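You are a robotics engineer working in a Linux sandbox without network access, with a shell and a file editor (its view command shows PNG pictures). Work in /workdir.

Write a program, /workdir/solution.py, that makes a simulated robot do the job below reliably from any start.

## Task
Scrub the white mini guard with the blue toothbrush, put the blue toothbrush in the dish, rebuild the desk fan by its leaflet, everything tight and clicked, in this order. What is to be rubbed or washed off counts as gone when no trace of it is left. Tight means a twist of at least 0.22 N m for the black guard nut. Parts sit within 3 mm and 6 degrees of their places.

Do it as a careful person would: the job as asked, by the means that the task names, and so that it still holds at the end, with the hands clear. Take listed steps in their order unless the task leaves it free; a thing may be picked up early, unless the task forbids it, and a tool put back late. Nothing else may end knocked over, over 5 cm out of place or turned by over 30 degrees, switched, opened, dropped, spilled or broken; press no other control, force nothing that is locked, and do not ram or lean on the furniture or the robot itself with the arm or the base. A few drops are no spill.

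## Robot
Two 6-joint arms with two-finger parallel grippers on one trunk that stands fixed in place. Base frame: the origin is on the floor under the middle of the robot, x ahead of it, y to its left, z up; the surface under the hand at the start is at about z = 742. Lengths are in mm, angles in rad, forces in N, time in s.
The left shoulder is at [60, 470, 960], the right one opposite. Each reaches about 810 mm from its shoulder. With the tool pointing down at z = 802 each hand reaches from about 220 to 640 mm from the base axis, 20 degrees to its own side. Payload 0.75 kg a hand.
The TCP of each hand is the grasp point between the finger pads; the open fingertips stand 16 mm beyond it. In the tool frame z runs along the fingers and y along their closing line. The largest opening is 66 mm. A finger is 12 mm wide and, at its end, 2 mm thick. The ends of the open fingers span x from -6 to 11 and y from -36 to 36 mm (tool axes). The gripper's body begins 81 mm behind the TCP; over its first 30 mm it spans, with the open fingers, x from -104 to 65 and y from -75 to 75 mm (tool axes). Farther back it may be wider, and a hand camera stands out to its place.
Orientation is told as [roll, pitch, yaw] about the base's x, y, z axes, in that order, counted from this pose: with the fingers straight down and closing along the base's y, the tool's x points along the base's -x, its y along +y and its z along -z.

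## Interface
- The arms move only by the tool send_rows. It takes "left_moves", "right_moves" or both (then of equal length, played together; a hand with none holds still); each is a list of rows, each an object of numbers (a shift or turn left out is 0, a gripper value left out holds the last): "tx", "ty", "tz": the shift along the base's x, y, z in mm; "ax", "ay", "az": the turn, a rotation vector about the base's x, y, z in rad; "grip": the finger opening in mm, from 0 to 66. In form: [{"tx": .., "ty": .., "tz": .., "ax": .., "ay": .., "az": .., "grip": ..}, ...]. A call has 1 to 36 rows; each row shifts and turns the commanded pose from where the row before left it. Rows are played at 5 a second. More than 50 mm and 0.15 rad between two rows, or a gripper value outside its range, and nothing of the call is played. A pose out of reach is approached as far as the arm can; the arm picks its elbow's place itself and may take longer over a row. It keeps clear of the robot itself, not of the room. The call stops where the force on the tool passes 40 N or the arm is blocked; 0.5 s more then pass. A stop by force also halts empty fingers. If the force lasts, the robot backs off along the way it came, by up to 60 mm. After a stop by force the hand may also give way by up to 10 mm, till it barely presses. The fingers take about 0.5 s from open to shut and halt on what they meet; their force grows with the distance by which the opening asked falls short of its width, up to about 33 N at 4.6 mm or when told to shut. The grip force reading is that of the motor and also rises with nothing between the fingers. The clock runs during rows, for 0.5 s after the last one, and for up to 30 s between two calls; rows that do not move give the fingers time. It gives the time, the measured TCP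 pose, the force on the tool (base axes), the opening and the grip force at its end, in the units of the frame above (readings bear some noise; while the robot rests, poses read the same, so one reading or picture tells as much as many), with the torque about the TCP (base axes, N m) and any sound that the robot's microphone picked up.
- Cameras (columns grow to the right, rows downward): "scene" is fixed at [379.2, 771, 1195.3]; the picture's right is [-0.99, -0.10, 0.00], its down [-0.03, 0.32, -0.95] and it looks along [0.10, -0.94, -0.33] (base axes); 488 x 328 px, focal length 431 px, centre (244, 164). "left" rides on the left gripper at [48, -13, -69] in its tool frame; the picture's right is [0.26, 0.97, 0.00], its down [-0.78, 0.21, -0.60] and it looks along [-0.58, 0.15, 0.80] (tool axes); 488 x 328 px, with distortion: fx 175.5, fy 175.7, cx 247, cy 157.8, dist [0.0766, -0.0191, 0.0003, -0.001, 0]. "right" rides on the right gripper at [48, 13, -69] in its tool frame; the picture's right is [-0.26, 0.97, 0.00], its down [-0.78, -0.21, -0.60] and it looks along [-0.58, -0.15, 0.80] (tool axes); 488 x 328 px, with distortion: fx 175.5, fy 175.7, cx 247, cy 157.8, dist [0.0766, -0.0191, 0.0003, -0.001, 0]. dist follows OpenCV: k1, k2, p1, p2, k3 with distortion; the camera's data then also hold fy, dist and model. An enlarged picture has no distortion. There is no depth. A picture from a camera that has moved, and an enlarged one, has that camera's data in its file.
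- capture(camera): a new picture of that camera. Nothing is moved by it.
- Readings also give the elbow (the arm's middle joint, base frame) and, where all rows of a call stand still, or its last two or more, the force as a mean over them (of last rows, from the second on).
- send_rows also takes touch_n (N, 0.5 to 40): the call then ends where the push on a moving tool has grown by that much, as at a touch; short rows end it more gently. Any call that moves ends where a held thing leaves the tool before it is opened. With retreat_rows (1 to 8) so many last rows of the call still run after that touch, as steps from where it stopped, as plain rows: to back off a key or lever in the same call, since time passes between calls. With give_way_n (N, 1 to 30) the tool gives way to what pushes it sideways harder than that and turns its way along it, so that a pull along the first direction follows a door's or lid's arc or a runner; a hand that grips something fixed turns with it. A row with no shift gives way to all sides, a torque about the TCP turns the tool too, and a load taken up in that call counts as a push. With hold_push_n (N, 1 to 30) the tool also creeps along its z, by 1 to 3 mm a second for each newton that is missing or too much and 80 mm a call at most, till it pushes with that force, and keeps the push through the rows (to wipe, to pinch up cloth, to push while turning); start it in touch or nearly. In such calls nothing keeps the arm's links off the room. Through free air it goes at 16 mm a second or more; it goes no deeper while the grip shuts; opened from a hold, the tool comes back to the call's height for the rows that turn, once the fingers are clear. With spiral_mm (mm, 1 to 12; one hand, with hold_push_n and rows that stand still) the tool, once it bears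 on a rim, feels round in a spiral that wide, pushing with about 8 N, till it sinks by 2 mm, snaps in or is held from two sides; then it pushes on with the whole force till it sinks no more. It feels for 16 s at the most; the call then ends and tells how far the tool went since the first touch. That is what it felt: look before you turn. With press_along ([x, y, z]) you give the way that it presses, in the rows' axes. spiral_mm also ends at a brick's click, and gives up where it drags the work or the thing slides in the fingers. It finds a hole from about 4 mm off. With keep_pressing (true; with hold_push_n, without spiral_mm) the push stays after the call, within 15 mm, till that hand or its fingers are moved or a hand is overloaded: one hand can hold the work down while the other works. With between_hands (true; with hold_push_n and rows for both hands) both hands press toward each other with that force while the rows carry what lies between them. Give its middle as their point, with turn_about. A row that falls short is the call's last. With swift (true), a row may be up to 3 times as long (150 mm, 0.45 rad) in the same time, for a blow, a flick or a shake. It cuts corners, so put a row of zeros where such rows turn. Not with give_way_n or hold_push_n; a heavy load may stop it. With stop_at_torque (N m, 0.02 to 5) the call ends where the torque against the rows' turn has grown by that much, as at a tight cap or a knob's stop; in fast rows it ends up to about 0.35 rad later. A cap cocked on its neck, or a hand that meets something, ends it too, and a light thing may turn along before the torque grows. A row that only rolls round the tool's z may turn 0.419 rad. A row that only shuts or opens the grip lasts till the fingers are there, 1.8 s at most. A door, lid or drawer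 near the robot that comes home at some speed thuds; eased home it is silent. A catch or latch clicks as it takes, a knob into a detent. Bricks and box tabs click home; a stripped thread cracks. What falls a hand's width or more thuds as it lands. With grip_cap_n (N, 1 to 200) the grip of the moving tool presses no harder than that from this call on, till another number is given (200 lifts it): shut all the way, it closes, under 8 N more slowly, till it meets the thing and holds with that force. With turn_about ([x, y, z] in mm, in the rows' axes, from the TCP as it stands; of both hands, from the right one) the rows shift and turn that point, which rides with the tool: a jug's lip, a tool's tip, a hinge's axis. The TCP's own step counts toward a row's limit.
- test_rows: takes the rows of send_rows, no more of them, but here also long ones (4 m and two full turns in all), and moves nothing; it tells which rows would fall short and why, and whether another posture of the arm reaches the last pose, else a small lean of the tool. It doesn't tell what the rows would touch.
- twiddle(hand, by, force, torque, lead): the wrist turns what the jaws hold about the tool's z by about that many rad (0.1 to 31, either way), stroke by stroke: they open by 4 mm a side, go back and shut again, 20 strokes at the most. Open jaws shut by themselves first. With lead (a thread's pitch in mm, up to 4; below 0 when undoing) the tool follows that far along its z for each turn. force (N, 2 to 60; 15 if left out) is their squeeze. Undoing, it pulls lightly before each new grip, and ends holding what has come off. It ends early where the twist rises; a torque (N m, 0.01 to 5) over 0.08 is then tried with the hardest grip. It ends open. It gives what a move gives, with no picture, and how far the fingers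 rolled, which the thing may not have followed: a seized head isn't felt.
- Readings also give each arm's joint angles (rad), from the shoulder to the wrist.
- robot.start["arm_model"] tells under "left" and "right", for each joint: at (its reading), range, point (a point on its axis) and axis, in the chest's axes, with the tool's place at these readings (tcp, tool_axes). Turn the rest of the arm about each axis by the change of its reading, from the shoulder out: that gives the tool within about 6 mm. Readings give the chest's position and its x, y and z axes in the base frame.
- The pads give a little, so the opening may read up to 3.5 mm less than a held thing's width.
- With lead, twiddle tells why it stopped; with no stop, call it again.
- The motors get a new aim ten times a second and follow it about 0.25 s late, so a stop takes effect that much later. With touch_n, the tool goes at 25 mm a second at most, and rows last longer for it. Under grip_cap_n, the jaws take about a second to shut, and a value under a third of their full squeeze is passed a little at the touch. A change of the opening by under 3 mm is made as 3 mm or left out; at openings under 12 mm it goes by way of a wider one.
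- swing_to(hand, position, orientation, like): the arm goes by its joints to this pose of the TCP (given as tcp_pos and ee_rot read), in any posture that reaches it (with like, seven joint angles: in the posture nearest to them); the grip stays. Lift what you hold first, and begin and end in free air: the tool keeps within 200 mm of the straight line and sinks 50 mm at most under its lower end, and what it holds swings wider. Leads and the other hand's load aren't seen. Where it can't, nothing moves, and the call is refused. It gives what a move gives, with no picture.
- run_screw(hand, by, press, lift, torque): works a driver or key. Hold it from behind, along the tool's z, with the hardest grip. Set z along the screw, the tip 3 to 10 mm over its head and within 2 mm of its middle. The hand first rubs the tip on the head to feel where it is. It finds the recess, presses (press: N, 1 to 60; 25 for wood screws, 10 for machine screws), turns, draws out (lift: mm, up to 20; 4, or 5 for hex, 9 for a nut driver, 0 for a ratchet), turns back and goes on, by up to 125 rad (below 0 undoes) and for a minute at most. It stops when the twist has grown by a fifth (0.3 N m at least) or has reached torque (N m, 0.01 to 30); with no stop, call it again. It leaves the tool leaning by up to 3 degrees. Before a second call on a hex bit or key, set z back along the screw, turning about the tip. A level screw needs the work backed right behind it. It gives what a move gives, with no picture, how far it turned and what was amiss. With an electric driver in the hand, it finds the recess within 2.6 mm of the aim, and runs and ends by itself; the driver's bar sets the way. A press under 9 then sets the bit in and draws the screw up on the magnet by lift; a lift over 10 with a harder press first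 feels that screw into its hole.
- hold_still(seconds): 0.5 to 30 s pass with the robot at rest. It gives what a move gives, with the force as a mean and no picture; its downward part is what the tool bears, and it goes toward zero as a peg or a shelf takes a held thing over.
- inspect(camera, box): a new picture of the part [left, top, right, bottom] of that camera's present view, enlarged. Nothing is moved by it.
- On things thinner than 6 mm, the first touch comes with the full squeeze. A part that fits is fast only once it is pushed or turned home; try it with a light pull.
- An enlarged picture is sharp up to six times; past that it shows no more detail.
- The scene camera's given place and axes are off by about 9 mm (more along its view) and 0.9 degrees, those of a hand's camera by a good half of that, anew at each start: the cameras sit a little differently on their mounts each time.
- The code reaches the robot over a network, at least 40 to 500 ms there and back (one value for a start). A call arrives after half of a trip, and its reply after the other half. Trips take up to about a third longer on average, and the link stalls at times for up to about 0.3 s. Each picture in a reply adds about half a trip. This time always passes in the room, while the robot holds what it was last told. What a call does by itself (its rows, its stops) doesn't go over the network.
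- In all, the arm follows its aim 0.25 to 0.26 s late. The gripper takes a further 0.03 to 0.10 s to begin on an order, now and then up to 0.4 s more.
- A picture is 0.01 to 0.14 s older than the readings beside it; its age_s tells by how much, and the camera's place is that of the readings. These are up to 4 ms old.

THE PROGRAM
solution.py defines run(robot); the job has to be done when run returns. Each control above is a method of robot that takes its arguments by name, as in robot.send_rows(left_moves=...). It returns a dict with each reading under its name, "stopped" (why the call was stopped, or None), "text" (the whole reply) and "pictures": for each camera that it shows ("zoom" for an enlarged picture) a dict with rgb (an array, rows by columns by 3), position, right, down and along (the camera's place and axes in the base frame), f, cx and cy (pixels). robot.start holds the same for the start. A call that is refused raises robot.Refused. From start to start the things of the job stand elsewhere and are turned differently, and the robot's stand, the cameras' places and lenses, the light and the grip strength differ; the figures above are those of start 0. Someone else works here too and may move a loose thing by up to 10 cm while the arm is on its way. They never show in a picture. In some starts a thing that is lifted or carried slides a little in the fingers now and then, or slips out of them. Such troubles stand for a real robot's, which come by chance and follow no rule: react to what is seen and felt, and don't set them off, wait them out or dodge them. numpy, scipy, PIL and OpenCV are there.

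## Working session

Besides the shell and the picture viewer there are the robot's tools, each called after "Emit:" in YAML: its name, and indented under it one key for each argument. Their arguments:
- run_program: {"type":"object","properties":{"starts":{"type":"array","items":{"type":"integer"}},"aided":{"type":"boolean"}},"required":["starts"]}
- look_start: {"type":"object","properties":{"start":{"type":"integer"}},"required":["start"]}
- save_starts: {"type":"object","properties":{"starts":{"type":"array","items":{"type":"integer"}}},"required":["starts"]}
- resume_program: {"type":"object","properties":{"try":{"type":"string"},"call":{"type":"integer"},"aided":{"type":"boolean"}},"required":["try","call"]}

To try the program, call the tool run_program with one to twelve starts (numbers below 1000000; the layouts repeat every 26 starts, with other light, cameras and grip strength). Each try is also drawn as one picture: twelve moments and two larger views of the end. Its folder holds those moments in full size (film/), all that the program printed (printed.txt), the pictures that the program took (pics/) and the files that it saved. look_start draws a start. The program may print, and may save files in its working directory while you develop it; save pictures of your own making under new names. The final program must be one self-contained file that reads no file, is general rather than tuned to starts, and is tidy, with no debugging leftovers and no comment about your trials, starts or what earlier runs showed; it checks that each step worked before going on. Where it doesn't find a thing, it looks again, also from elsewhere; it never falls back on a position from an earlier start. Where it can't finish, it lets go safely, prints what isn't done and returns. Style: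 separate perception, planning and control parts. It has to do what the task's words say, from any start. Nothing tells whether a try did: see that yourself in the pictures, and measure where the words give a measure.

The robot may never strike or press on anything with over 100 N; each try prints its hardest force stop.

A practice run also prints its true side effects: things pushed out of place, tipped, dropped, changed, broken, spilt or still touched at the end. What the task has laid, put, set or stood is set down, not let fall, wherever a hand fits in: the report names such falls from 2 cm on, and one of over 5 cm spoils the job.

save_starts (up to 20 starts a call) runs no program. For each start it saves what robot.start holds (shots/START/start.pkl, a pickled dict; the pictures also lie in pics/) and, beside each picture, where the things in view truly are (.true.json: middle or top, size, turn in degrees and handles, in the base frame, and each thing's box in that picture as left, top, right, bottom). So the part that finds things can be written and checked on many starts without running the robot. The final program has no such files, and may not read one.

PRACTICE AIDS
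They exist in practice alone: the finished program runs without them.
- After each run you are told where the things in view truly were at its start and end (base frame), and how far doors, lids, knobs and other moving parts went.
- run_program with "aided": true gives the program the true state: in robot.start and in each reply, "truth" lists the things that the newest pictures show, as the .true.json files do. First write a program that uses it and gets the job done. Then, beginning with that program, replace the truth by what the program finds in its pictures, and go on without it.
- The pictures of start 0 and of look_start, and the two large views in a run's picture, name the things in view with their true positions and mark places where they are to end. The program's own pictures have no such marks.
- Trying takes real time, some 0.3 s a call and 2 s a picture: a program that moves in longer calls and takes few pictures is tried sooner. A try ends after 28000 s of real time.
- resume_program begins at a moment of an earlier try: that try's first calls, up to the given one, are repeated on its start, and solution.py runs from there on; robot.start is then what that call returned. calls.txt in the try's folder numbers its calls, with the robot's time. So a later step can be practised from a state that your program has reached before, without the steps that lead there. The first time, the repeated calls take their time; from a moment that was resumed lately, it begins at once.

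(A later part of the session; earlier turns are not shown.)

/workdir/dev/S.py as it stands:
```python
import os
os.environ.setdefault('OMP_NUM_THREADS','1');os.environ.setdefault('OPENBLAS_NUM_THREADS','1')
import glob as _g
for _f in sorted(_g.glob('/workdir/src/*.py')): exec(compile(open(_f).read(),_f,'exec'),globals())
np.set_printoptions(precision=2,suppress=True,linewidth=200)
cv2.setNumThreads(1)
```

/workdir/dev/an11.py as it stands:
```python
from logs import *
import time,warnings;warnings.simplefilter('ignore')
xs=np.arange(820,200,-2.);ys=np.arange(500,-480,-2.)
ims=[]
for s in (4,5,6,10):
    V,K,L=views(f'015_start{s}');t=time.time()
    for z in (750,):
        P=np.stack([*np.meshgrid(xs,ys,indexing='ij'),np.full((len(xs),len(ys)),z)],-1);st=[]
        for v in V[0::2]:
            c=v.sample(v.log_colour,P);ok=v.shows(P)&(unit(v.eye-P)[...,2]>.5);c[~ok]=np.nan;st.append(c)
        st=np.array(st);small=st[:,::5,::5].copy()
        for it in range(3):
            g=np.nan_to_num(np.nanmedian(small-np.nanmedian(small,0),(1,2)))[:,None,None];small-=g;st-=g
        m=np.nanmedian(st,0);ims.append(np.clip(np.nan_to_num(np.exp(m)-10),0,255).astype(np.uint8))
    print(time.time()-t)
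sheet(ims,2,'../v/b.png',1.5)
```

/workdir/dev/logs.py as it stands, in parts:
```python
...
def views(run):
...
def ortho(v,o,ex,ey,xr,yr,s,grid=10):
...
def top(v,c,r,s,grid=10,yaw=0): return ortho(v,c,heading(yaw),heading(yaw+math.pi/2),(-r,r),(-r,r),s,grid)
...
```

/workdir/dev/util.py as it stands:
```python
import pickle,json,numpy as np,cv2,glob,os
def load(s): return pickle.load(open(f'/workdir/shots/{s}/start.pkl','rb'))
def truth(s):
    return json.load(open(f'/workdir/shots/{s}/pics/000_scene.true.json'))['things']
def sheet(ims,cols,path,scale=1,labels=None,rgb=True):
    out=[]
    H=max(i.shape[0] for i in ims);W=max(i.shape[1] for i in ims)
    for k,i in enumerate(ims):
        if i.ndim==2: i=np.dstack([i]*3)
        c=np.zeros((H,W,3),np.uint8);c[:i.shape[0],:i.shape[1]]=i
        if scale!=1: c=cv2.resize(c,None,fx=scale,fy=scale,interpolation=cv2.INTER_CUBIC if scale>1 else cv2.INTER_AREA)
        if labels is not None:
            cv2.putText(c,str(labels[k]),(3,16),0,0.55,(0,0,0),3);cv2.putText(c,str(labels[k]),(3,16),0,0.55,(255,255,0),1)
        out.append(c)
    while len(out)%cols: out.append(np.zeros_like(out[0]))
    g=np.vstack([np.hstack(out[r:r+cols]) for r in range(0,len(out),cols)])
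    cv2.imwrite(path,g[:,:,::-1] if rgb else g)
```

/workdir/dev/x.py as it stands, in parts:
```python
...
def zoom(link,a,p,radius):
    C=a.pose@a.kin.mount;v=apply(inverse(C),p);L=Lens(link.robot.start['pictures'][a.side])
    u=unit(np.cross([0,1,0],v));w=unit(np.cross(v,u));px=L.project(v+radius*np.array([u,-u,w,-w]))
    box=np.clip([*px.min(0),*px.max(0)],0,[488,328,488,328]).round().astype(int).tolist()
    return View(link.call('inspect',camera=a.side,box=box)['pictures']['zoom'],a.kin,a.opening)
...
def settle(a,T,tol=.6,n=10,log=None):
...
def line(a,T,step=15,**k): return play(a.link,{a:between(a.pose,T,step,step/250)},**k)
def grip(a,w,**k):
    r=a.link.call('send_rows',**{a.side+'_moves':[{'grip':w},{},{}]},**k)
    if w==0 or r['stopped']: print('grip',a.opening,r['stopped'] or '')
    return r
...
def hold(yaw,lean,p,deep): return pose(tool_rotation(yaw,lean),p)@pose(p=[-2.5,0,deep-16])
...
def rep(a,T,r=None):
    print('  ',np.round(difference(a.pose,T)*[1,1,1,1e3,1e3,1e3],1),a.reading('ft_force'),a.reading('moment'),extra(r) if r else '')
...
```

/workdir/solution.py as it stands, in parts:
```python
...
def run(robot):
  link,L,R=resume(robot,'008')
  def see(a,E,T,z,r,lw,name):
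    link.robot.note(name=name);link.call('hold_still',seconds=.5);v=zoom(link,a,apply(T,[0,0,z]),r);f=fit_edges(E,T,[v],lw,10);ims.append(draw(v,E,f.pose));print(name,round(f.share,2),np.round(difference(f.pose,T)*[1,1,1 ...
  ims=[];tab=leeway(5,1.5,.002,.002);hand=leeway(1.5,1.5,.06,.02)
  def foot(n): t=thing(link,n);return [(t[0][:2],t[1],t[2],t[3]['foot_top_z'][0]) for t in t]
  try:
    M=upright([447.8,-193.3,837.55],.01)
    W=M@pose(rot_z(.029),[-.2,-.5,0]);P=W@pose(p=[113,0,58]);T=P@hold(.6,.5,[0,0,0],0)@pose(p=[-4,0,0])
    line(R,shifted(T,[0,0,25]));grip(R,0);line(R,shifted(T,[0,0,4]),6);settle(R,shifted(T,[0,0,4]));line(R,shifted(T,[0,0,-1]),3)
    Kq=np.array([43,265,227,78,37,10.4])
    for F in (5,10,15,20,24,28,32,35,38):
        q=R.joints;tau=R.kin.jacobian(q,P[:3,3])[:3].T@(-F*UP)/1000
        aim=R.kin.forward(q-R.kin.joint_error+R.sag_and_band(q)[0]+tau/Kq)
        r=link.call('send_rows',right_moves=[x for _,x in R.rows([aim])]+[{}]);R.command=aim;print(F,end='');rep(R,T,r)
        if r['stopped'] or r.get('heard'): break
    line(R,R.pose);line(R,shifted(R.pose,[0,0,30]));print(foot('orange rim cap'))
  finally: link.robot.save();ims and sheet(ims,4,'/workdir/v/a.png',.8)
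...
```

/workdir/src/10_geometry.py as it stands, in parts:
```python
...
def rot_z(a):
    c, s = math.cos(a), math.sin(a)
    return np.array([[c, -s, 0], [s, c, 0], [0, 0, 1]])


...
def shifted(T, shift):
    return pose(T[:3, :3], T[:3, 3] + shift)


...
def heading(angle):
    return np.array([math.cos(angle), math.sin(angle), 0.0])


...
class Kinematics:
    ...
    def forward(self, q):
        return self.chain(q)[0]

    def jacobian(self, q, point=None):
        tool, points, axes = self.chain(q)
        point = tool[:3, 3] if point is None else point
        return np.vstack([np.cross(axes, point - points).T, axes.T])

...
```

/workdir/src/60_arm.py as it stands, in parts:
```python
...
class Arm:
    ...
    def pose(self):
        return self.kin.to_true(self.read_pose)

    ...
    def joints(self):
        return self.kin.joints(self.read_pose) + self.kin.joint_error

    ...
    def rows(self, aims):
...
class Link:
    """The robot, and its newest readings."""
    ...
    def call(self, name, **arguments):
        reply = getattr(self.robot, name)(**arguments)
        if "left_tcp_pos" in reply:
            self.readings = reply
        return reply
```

```bash
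cd /workdir && python3 - <<'E'
s=open('solution.py').read()
i=s.index("    W=M@pose");j=s.index("  finally")
s=s[:i]+'''    W=M@pose(rot_z(.029),[-.2,-.5,0]);P=W@pose(p=[113,0,58]);T=P@hold(.55,.3,[0,0,1.5],0)
    line(R,shifted(T,[0,0,25]));grip(R,0);line(R,shifted(T,[0,0,5]),6);print(settle(R,shifted(T,[0,0,4])))
    for z in (0,-3,-6):
        r=line(R,shifted(T,[0,0,z]),3);print(z,end='');rep(R,T,r)
    Kq=np.array([43,265,227,78,37,10.4]);q0=R.kin.joints(R.command);J=R.kin.jacobian(R.joints,P[:3,3])[:3]
    for F in (4,8,12,16,20,24,28,32):
        aim=R.kin.forward(q0+J.T@(-F*UP)/1000/Kq)
        r=link.call('send_rows',right_moves=[x for _,x in R.rows([aim])]+[{}]);R.command=aim;print(F,end='');rep(R,T,r)
        if r['stopped'] or r.get('heard'): break
    ims.append(zoom(link,R,P[:3,3],30).rgb)
    line(R,R.pose);line(R,shifted(R.pose,[0,0,30]));print(foot('orange rim cap'))
'''+s[j:]
open('solution.py','w').write(s)
E
```

```text
(no output)
```

Emit:
resume_program:
  try: "024_start14"
  call: 568
  aided: true

```text
start 14: the program ran to its end; ended at 706 s after 24 calls; force stops 1, the hardest at 43 N; side effects: none; picture: runs/026_start14/film.png
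truly, at the start (base frame, mm): blue toothbrush middle [474.0, -308.0, 759.0], turned -179.0 degrees; white mini guard middle [372.0, 59.0, 769.0], turned -15.0 degrees; dish top [325.0, -221.0, 746.0], turned -90.0 degrees; teal front guard middle [675.0, -211.0, 765.0], turned -180.0 degrees; black guard nut middle [643.0, 171.0, 749.0], turned -83.0 degrees; yellow impeller middle [624.0, 33.0, 762.0], turned 115.0 degrees; orange rim cap middle [529.0, -155.0, 750.0], turned 61.0 degrees; orange rim cap middle [405.0, -120.0, 750.0], turned -88.0 degrees; dish middle [325.0, -221.0, 748.0], turned -90.0 degrees; yellow shaft cap middle [368.0, 251.0, 753.0], turned 90.0 degrees; brass thumb nut middle [315.0, 250.0, 749.0], turned 90.0 degrees; brush rest middle [445.0, -308.0, 752.0], turned -89.0 degrees; white thermal fuse middle [368.0, 306.0, 754.0], turned -90.0 degrees; front motor shield middle [450.0, 281.0, 756.0], turned -90.0 degrees; brass thumb nut middle [315.0, 302.0, 749.0], turned 90.0 degrees; rotor middle [565.0, 271.0, 820.0], turned 90.0 degrees
truly, at the end (base frame, mm): blue toothbrush middle [474.0, -308.0, 759.0], turned -179.0 degrees; white mini guard middle [445.0, -196.0, 864.0], turned -88.0 degrees; dish top [325.0, -221.0, 746.0], turned -90.0 degrees; teal front guard middle [444.0, -196.0, 898.0], turned 92.0 degrees; yellow impeller middle [449.0, -194.0, 878.0], turned 68.0 degrees; orange rim cap middle [529.0, -155.0, 750.0], turned 61.0 degrees; orange rim cap middle [558.0, -192.0, 887.0], turned -83.0 degrees; brass thumb nut middle [315.0, 354.0, 749.0], turned 90.0 degrees; brass thumb nut middle [315.0, 302.0, 749.0], turned 90.0 degrees; black capacitor middle [377.0, 368.0, 757.0], turned -90.0 degrees; brass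 thumb nut middle [315.0, 406.0, 749.0], turned 90.0 degrees; white thermal fuse middle [368.0, 306.0, 754.0], turned -90.0 degrees; brass thumb nut middle [315.0, 250.0, 749.0], turned 90.0 degrees; yellow shaft cap middle [368.0, 251.0, 753.0], turned 90.0 degrees; blue bearing cover middle [380.0, 454.0, 754.0], turned 90.0 degrees; front motor shield middle [450.0, 281.0, 756.0], turned -90.0 degrees
grip 0.0 
(3, array([ 0.2 , -0.18,  0.2 , -0.  ,  0.  ,  0.  ]))
0   [-0.3 -0.1  3.2  0.4 -2.7  0.3] [-1.3, -0.5, 9.5] [-0.05, 0.18, 0.01] []
-3   [-0.3 -0.1  3.2  3.2 -8.1 -0.2] [-3.1, -0.4, 12.0] [-0.09, 0.17, -0.04] []
-6   [-0.1 -0.   3.2  3.8 -8.9 -0.2] [-7.0, -4.3, 14.7] [-0.13, 0.29, -0.04] []
4   [-0.4 -0.2  3.2  4.6 -8.3  0.1] [-1.2, -2.2, 15.9] [-0.1, 0.14, -0.02] []
8   [-0.4 -0.5  3.1  8.  -8.3  0.9] [-1.3, -0.6, 20.9] [-0.03, 0.18, 0.02] []
12   [-0.4 -0.6  3.4  8.  -8.3  0.9] [0.3, -0.5, 23.3] [0.03, -0.02, 0.01] []
16   [-0.5 -0.7  3.3  7.6 -6.1  1.2] [4.3, 2.2, 25.7] [0.0, 0.03, 0.01] []
20   [-0.7 -0.9  3.4  7.6 -6.1  1.2] [5.5, 2.9, 27.0] [0.08, -0.21, -0.01] []
24   [-0.8 -0.9  3.4  4.9 -5.6  0.7] [7.7, 5.1, 30.9] [0.12, -0.1, 0.0] []
28   [-0.8 -1.   3.3  4.9 -5.6  0.6] [9.6, 4.6, 35.7] [0.17, -0.12, -0.01] []
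32   [-2.1  0.6  2.9  4.3 -4.9  5.6] [1.2, 0.2, 2.9] [-0.04, 0.1, -0.01] ['stops so far: 1, the hardest at 43 N', 'stopped in row 2 (right hand): the force on the tool passed its limit at 43 N (the readings are from after the stop); the commanded pose is now the measured one']
[([529.0, -155.0], 61.0, 0, 742.0), ([558.0, -192.0], -83.0, 0, 879.0)]
```

View /workdir/v/a.png

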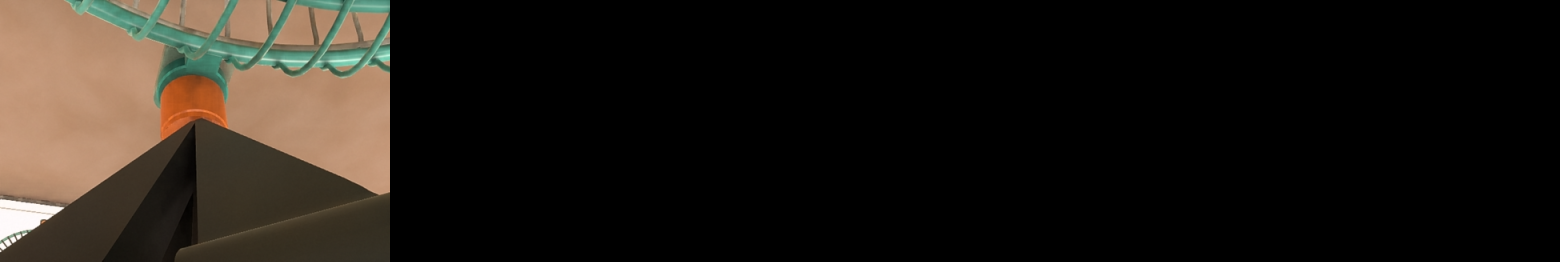

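```bash
cd /workdir/dev && python3 - <<'E'
from logs import *
for run in ('016','019','020','021','022','023','024','025','026'):
    L=pickle.load(open(glob.glob(f'/workdir/runs/{run}*/log.pkl')[0],'rb'))
    c=-1
    for n,k,r in L:
        c+=n!='note'
        if r.get('heard'): print(run,c,n,r['heard'],r.get('time'))
print([t for t in L[-1][2]['truth'] if 'cap' in t['name'] or 'teal' in t['name'] or 'goal' in t['name']])
E
ls ../v; grep -il leaflet ../runs/*/solution.py
```

```text
023 22 send_rows snap 527.6
023 27 send_rows pop 535.8
024 87 send_rows snap 676.3
[{'name': 'teal front guard', 'centre': [444.0, -196.0, 898.0], 'size': [212.0, 244.0, 47.0], 'yaw': 92.0, 'tilt': 0, 'foot_top_z': [874.0, 921.0]}, {'name': 'orange rim cap', 'centre': [529.0, -155.0, 750.0], 'size': [16.0, 16.0, 16.0], 'yaw': 61.0, 'tilt': 0, 'foot_top_z': [742.0, 758.0]}, {'name': 'orange rim cap', 'centre': [558.0, -192.0, 887.0], 'size': [16.0, 16.0, 16.0], 'yaw': -83.0, 'tilt': 0, 'foot_top_z': [879.0, 895.0]}, {'name': 'black capacitor', 'centre': [377.0, 368.0, 757.0], 'size': [18.0, 38.0, 30.0], 'yaw': -90.0, 'tilt': 0, 'foot_top_z': [742.0, 772.0]}, {'name': 'yellow shaft cap', 'centre': [368.0, 251.0, 753.0], 'size': [15.0, 15.0, 23.0], 'yaw': 90.0, 'tilt': 0, 'foot_top_z': [742.0, 765.0]}]
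a.png
b.png
```

```bash
cd /workdir
df -h /workdir | tail -1; ls runs/026_start14/pics; cat runs/014_start14/solution.py; cat runs/014_start14/printed.txt | tail -20; cd dev; python3 - <<'E'
from util import *
import math
for s in range(26):
    T={}
    for cam in ('scene','left','right'):
        for t in json.load(open(f'/workdir/shots/{s}/pics/000_{cam}.true.json'))['things']:
            if 'centre' in t: T.setdefault(t['name'],set()).add((int(t['centre'][0]),int(t['centre'][1]),int(t['yaw'])))
    g=lambda n,k=2:' '.join(','.join(map(str,v[:k])) for v in T.get(n,[]))
    print(s,'D',g('dish',3),'B',g('blue toothbrush',3),'W',g('white mini guard',3),'T',g('teal front guard',3),'I',g('yellow impeller'),'N',g('black guard nut'),'C',g('orange rim cap'))
E
```

```text
/dev/vda        252G  2.6G   79G   4% /
631_scene.json
631_scene.png
652_zoom.json
652_zoom.png
655_scene.json
655_scene.png
import sys;sys.path.insert(0,'/workdir/dev')
from x import *
def run(robot):
    link,L,R=resume(robot,'008')
    B=upright([476.5,-304.8,744],math.radians(1));G=np.array([374,61,745.])
    g=pose(tool_rotation(math.pi,0),[82,0,9])@pose(p=[-2.5,0,-16]);T=B@g
    def at(p,az=1.03,tilt=.3): return pose(rot_z(az+math.pi)@rot_y(tilt),p)@pose(p=[-94,0,-3])@g
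    line(R,at(G+[0,0,30],tilt=.5));print('call',sum(n!='note' for n,_,_ in link.robot.log)-1)
    link.robot.note(name='dust')
    for k,depth,tilt,mode in [(1,4,.65,'r'),(5,4,.25,'r'),(7,4,.45,'r'),(3,4,.45,'r'),(2,8,.65,'r'),(6,8,.3,'r'),(4,1,.3,'r')]:
        for it in range(5):
            line(R,shifted(R.pose,[0,0,20]));line(R,at(G+[-50,-90,70],tilt=tilt),25,wait=1)
            v=zoom(link,L,G,100);r=link.robot.log[-1][2];w=thing(link,'white mini guard',r)[0];b=thing(link,'blue toothbrush',r)[0]
            d=dust(v,w[0],math.radians(w[1]))
            print(k,it,d[k],w[0][:2],w[1],180-b[2],end=' ')
            if it==0: d0=d[k]
            if d[k]<.6*d0 or it==4: print();break
            G=np.array([w[0][0]+2,w[0][1]+2,745]);a=math.radians(w[1]+22.5+45*k)
            P=lambda s,z:at(G+(56*heading(a+s/56) if mode=='t' else (56+s)*heading(a))+[0,0,z],tilt=tilt)
            path=between(R.pose,P(0,70),25,.1)+[P(0,50),P(0,30),P(0,15),P(0,8),P(0,3),P(0,-depth)]+[P(s,-depth) for s in(7,13,7,0,-7,-13,-7,0)]*2
            play(link,{R:path});print(difference(R.pose,P(0,0))[:3],R.reading('ft_force')[2])
    link.robot.save()
7 3 20 [372.0, 59.0] -11.0 21 [-0.11  4.32  2.03] 2.8
7 4 20 [372.0, 59.0] -12.0 21 
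3 0 24 [372.0, 59.0] -12.0 22 [3.22 2.03 1.6 ] 3.6
3 1 24 [372.0, 60.0] -11.0 21 [3.35 2.44 1.5 ] 4.2
3 2 25 [372.0, 59.0] -13.0 21 [3.63 1.82 1.5 ] 4.8
3 3 23 [372.0, 59.0] -13.0 20 [1.43 2.94 1.21] 2.6
3 4 23 [371.0, 58.0] -14.0 21 
2 0 17 [371.0, 58.0] -14.0 32 [3.98 4.24 2.36] 7.9
2 1 17 [371.0, 58.0] -14.0 32 [3.43 3.64 2.32] 7.2
2 2 17 [371.0, 59.0] -14.0 31 [3.87 3.22 2.25] 7.5
2 3 4 [371.0, 59.0] -15.0 30 
6 0 16 [371.0, 59.0] -15.0 11 [3.4  5.42 0.04] 1.4
6 1 15 [371.0, 59.0] -15.0 9 [ 3.5   5.41 -0.06] 2.4
6 2 17 [370.0, 59.0] -14.0 9 [3.54 6.07 0.06] 2.2
6 3 9 [371.0, 59.0] -14.0 9 
4 0 23 [371.0, 59.0] -14.0 9 [3.2  0.76 0.9 ] -0.6
4 1 23 [371.0, 56.0] -20.0 9 [4.53 0.92 0.71] -0.2
4 2 24 [371.0, 51.0] -28.0 9 [5.82 0.72 0.94] -0.3
4 3 24 [371.0, 50.0] -30.0 9 [ 4.38  0.77 -0.37] 0.1
4 4 25 [371.0, 49.0] -32.0 9 
0 D 325,-221,-90 B 476,-334,-175 W 397,80,-89 T 675,-211,-180 I 648,53 N 682,174 C 442,-86 534,-99
1 D 325,-121,-90 B 470,-243,-178 W 409,166,-88 T 675,-111,-180 I 641,184 N 619,303 C 381,24 536,-181Traceback (most recent call last):
  File "<stdin>", line 7, in <module>
KeyError: 'yaw'
```

```bash
cd /workdir/dev; head -14 ../runs/014_start14/printed.txt; python3 - <<'E'
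from util import *
import math
for s in range(26):
    T={}
    for cam in ('scene','left','right'):
        for t in json.load(open(f'/workdir/shots/{s}/pics/000_{cam}.true.json'))['things']:
            if 'centre' in t: T.setdefault(t['name'],set()).add((int(t['centre'][0]),int(t['centre'][1]),int(t.get('yaw',999))))
    g=lambda n,k=2:' '.join(','.join(map(str,v[:k])) for v in T.get(n,[]))
    print(s,'D',g('dish',3),'B',g('blue toothbrush',3),'W',g('white mini guard',3),'T',g('teal front guard',3),'I',g('yellow impeller'),'N',g('black guard nut'),'C',g('orange rim cap'))
E
python3 - <<'E'
import sys;sys.path.insert(0,'/workdir/dev')
from logs import *
V,K,L=views('008');print([(i,v.name) for i,v in enumerate(V) if v.name!='cal'])
E
python3 an11.py
```

```text
call 4
1 0 22 [372.0, 59.0] -15.0 36 [0.47 0.54 3.46] 4.6
1 1 22 [372.0, 59.0] -15.0 36 [0.58 0.44 3.47] 5.9
1 2 22 [372.0, 60.0] -15.0 36 [1.19 0.63 3.08] 4.8
1 3 12 [373.0, 61.0] -15.0 35 
5 0 20 [373.0, 61.0] -15.0 13 [2.55 1.97 0.56] 0.0
5 1 19 [373.0, 61.0] -15.0 11 [3.33 1.78 0.35] 0.7
5 2 19 [373.0, 61.0] -15.0 10 [3.04 2.68 0.26] 0.0
5 3 6 [373.0, 61.0] -15.0 10 
7 0 19 [373.0, 61.0] -15.0 22 [0.3  6.18 1.85] 1.8
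7 1 19 [372.0, 60.0] -13.0 21 [0.11 3.84 2.22] 1.9
7 2 20 [373.0, 60.0] -14.0 21 [0.8  4.92 2.03] 1.2
7 3 20 [372.0, 59.0] -11.0 21 [-0.11  4.32  2.03] 2.8
7 4 20 [372.0, 59.0] -12.0 21 
0 D 325,-221,-90 B 476,-334,-175 W 397,80,-89 T 675,-211,-180 I 648,53 N 682,174 C 442,-86 534,-99
1 D 325,-121,-90 B 470,-243,-178 W 409,166,-88 T 675,-111,-180 I 641,184 N 619,303 C 381,24 536,-181
2 D 325,-121,-90 B 479,-236,-180 W 441,175,-84 T 670,-91,-179 I 692,153 N 650,290 C 394,3 511,-188
3 D 325,-71,-90 B 512,-199,-180 W 416,224,-7 T 675,-61,-180 I 687,193 N 604,319 C 490,57 438,-129
4 D 325,-71,-90 B 527,-200,179 W 430,225,-91 T 662,-58,179 I 658,193 N 607,334 C 675,315 455,91
5 D 325,-221,-90 B 487,-345,-178 W 431,85,-101 T 675,-211,-180 I 681,77 N 527,-152 C 433,-102
6 D 325,-121,-90 B 479,-236,-180 W 397,171,-89 T 644,-101,-86 I 650,118 N 574,249 C 453,34 402,-185
7 D 375,-221,-90 B 520,-301,-178 W 458,44,-91 T 725,-211,-180 I 703,92 N 545,204 C 592,-152 561,-107
8 D 275,-171,-90 B 426,-257,164 W 371,115,9 T 625,-161,-180 I 606,98 N 552,232 C 329,-182 491,-184
9 D 325,-121,-90 B 481,-247,-178 W 446,147,-90 T 675,-111,-180 I 677,136 N 636,269 C 400,-188 394,3
10 D  B 491,-348,-179 W 422,47,-87 T 675,-211,-180 I 663,62 N 647,189 C 498,201 543,-243
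11 D 275,-171,-90 B 430,-298,179 W 377,119,-90 T 625,-161,-180 I 629,151 N 471,-24 C 369,-60 558,32
12 D 325,-121,-90 B 467,-208,-177 W 404,180,-12 T 675,-111,-180 I 645,112 N 655,269 C 484,-7 442,11
13 D 275,-171,-90 B 433,-293,177 W 385,119,84 T 625,-161,-180 I 637,93 N 670,237 C 423,-43 382,-32
14 D 325,-221,-90 B 474,-308,-179 W 372,59,-15 T 675,-211,-180 I 624,33 N 643,171 C 529,-155 405,-120
15 D 275,-171,-90 B 419,-282,-177 W 383,91,-93 T 625,-161,-180 I 637,85 N 578,242 C 399,267 343,-69
16 D 275,-171,-90 B 426,-289,-176 W 392,105,-92 T 625,-161,-180 I 622,118 N 391,-51 C 487,-97 294,-32
17 D 325,-71,-90 B 536,-195,180 W 403,223,101 T 675,-61,-180 I 687,193 N 585,302 C 473,62 405,56
18 D  B 470,-290,-172 W 405,95,92 T 675,-211,-180 I 651,40 N 663,190 C 418,-94 542,-95
19 D 325,-121,-90 B 479,-236,-180 W 416,162,-84 T 675,-111,-180 I 661,140 N 617,301 C 387,-186 525,15
20 D 275,-171,-90 B 418,-278,168 W 397,97,-89 T 625,-161,-180 I 625,99 N 648,239 C 374,-214 480,232
21 D 325,-121,-90 B 470,-199,-172 W 410,176,-81 T 675,-111,-180 I 667,122 N 606,262 C 538,-61 681,313
22 D 275,-221,-90 B 425,-346,-179 W 384,85,-81 T 624,-207,180 I 631,61 N 406,-106 C 618,196 470,-88
23 D  B 469,-244,179 W 387,156,-87 T 675,-111,-180 I 633,150 N 651,304 C 426,-191 538,-166
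24 D 325,-121,-90 B 501,-244,-180 W 397,166,80 T 675,-111,-180 I 687,176 N 579,225 C 608,297 503,-3
25 D 325,-121,-90 B 479,-236,-180 W 409,155,-95 T 663,-109,179 I 661,128 N 579,298 C 429,4 388,-3
[(28, 'gripper'), (29, 'gripper'), (30, 'motor_full'), (31, 'motor'), (32, 'motor'), (33, 'motor_full'), (34, 'motor'), (35, 'motor'), (36, 'motor_full'), (37, 'motor'), (38, 'motor'), (39, 'brush_full'), (40, 'brush'), (41, 'brush'), (42, 'brush_full'), (43, 'brush'), (44, 'brush'), (45, 'dish_full'), (46, 'dish'), (47, 'teal_full'), (48, 'teal'), (49, 'teal'), (50, 'teal'), (51, 'teal_full'), (52, 'teal'), (53, 'teal'), (54, 'teal'), (55, 'cap_full'), (56, 'cap'), (57, 'white_full'), (58, 'white'), (59, 'white'), (60, 'white'), (61, 'white'), (62, 'white_full'), (63, 'white'), (64, 'white'), (65, 'white'), (66, 'white'), (67, 'imp_full'), (68, 'imp'), (69, 'imp'), (70, 'nut_full'), (71, 'nut')]
2.219435214996338
1.5591530799865723
1.7119219303131104
1.6063563823699951
```

View /workdir/v/b.png

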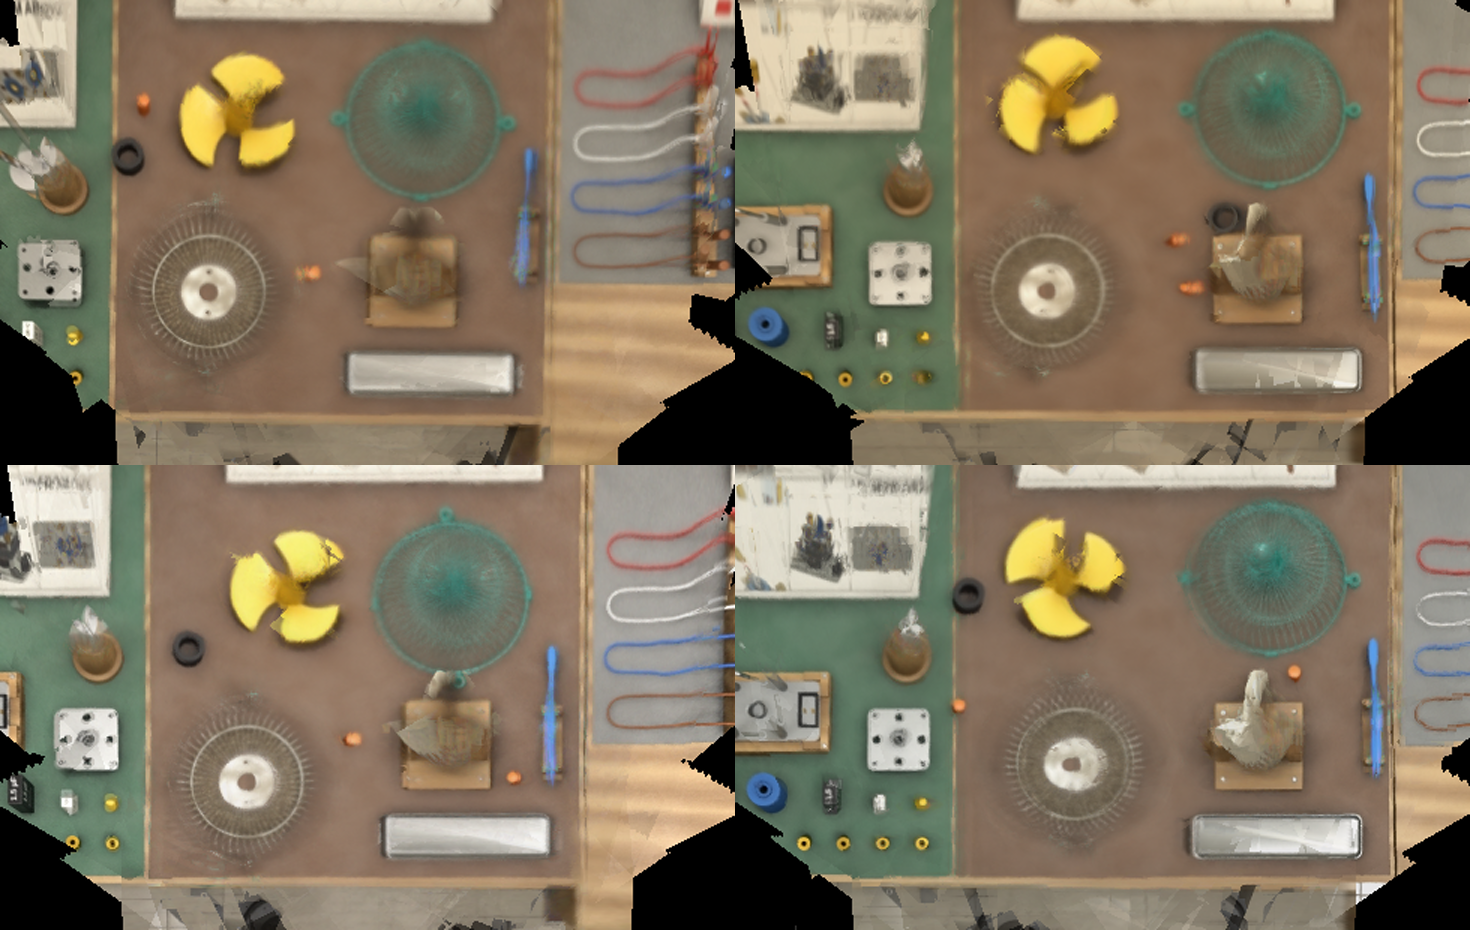

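```bash
cd /workdir/dev; cat > an16.py <<'E'
from logs import *
V,K,L=views('008')
M=np.array([447.8,-193.3,837.55]);D=np.array([327.5,-218,755.])
ims=[V[i].rgb for i in (31,34,37)]+[top(V[31],M,55,3.2),top(V[30],M+[0,0,-83],110,1.6,20),top(V[46],D,130,1.8,20)[60:-60]]
ims+=[ortho(V[33],M,[1,0,0],[0,0,1],(-80,120),(-100,55),2.3),V[46].rgb,V[40].rgb]
print([V[i].eye for i in (31,34,37,46,40)])
sheet(ims,3,'../v/a.png')
E
python3 an16.py
```

```text
[array([ 448.34, -243.2 , 1021.48]), array([ 450.31, -382.02,  960.78]), array([ 319.67, -321.96,  989.36]), array([ 305.34, -241.77, 1029.81]), array([ 474.65, -329.6 ,  981.  ])]
```

View /workdir/v/a.png

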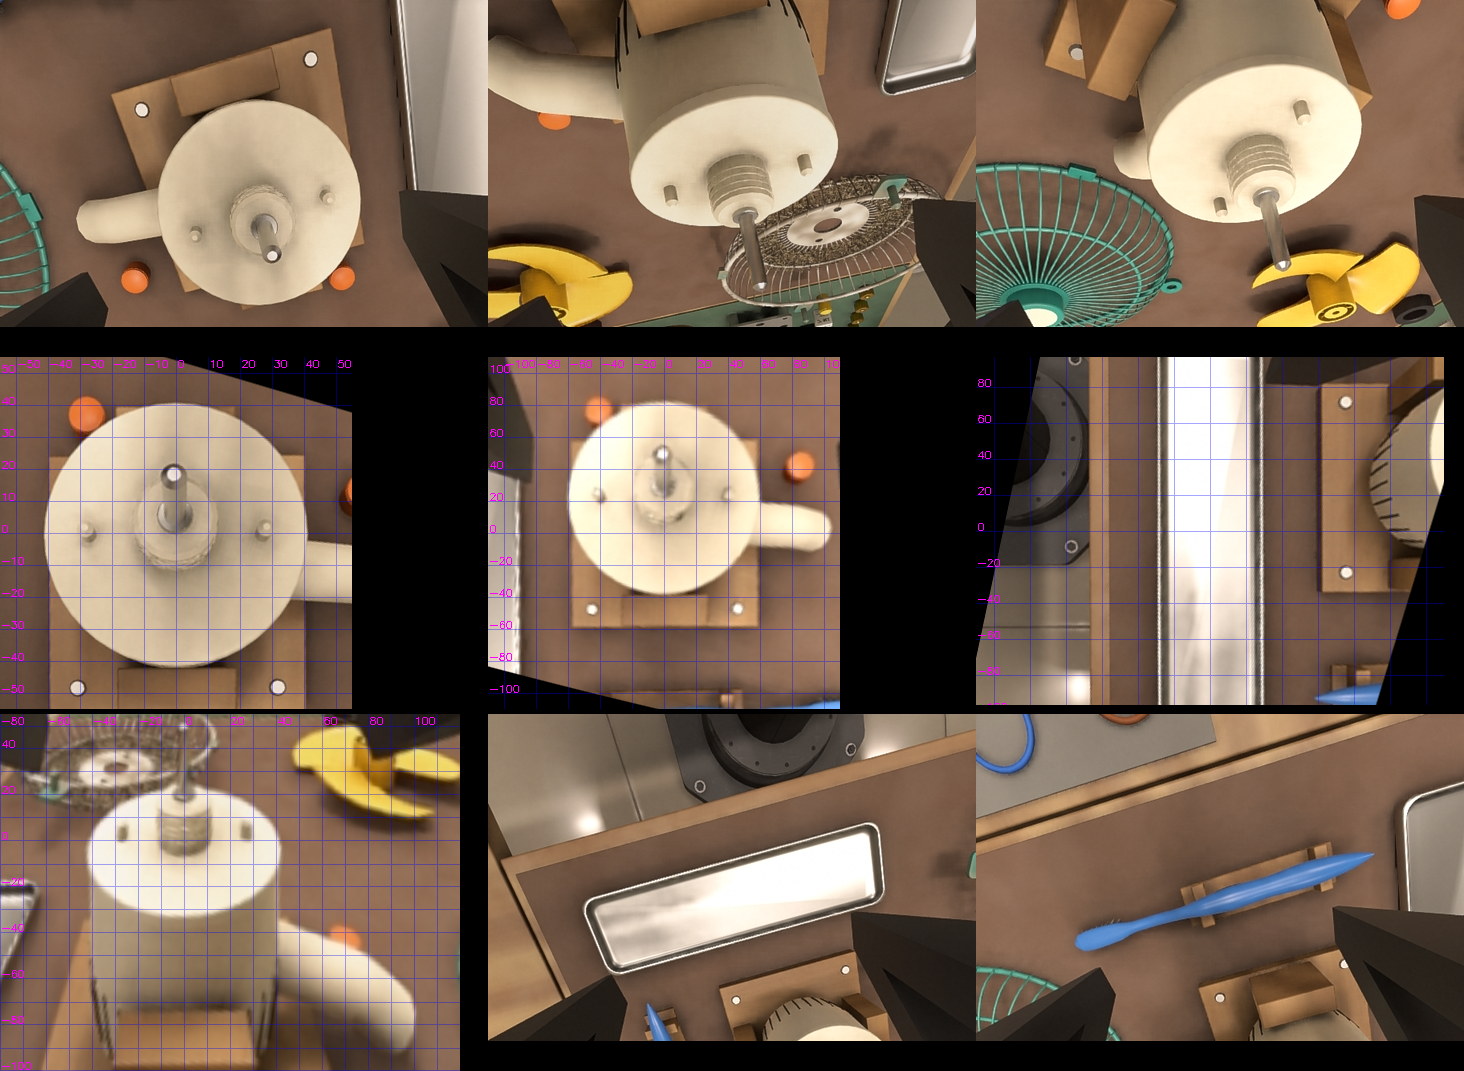

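```bash
cd /workdir/dev; cat > an16.py <<'E'
from logs import *
V,K,L=views('008')
B=np.array([476.5,-304.8,744]);ex,ey=heading(.017),heading(.017+math.pi/2)
print([V[i].eye for i in (40,41,43,44)])
ims=[ortho(V[40],B+[0,0,21],ex,ey,(-105,105),(-22,22),5),ortho(V[43],B,ex,UP,(-105,105),(-10,40),5),np.hstack([V[41].rgb,V[44].rgb])[40:290]]
sheet(ims,1,'../v/a.png')
E
python3 an16.py
```

```text
[array([ 474.65, -329.6 ,  981.  ]), array([ 474.65, -329.6 ,  981.  ]), array([ 472.43, -479.58,  919.34]), array([ 472.43, -479.58,  919.34])]
```

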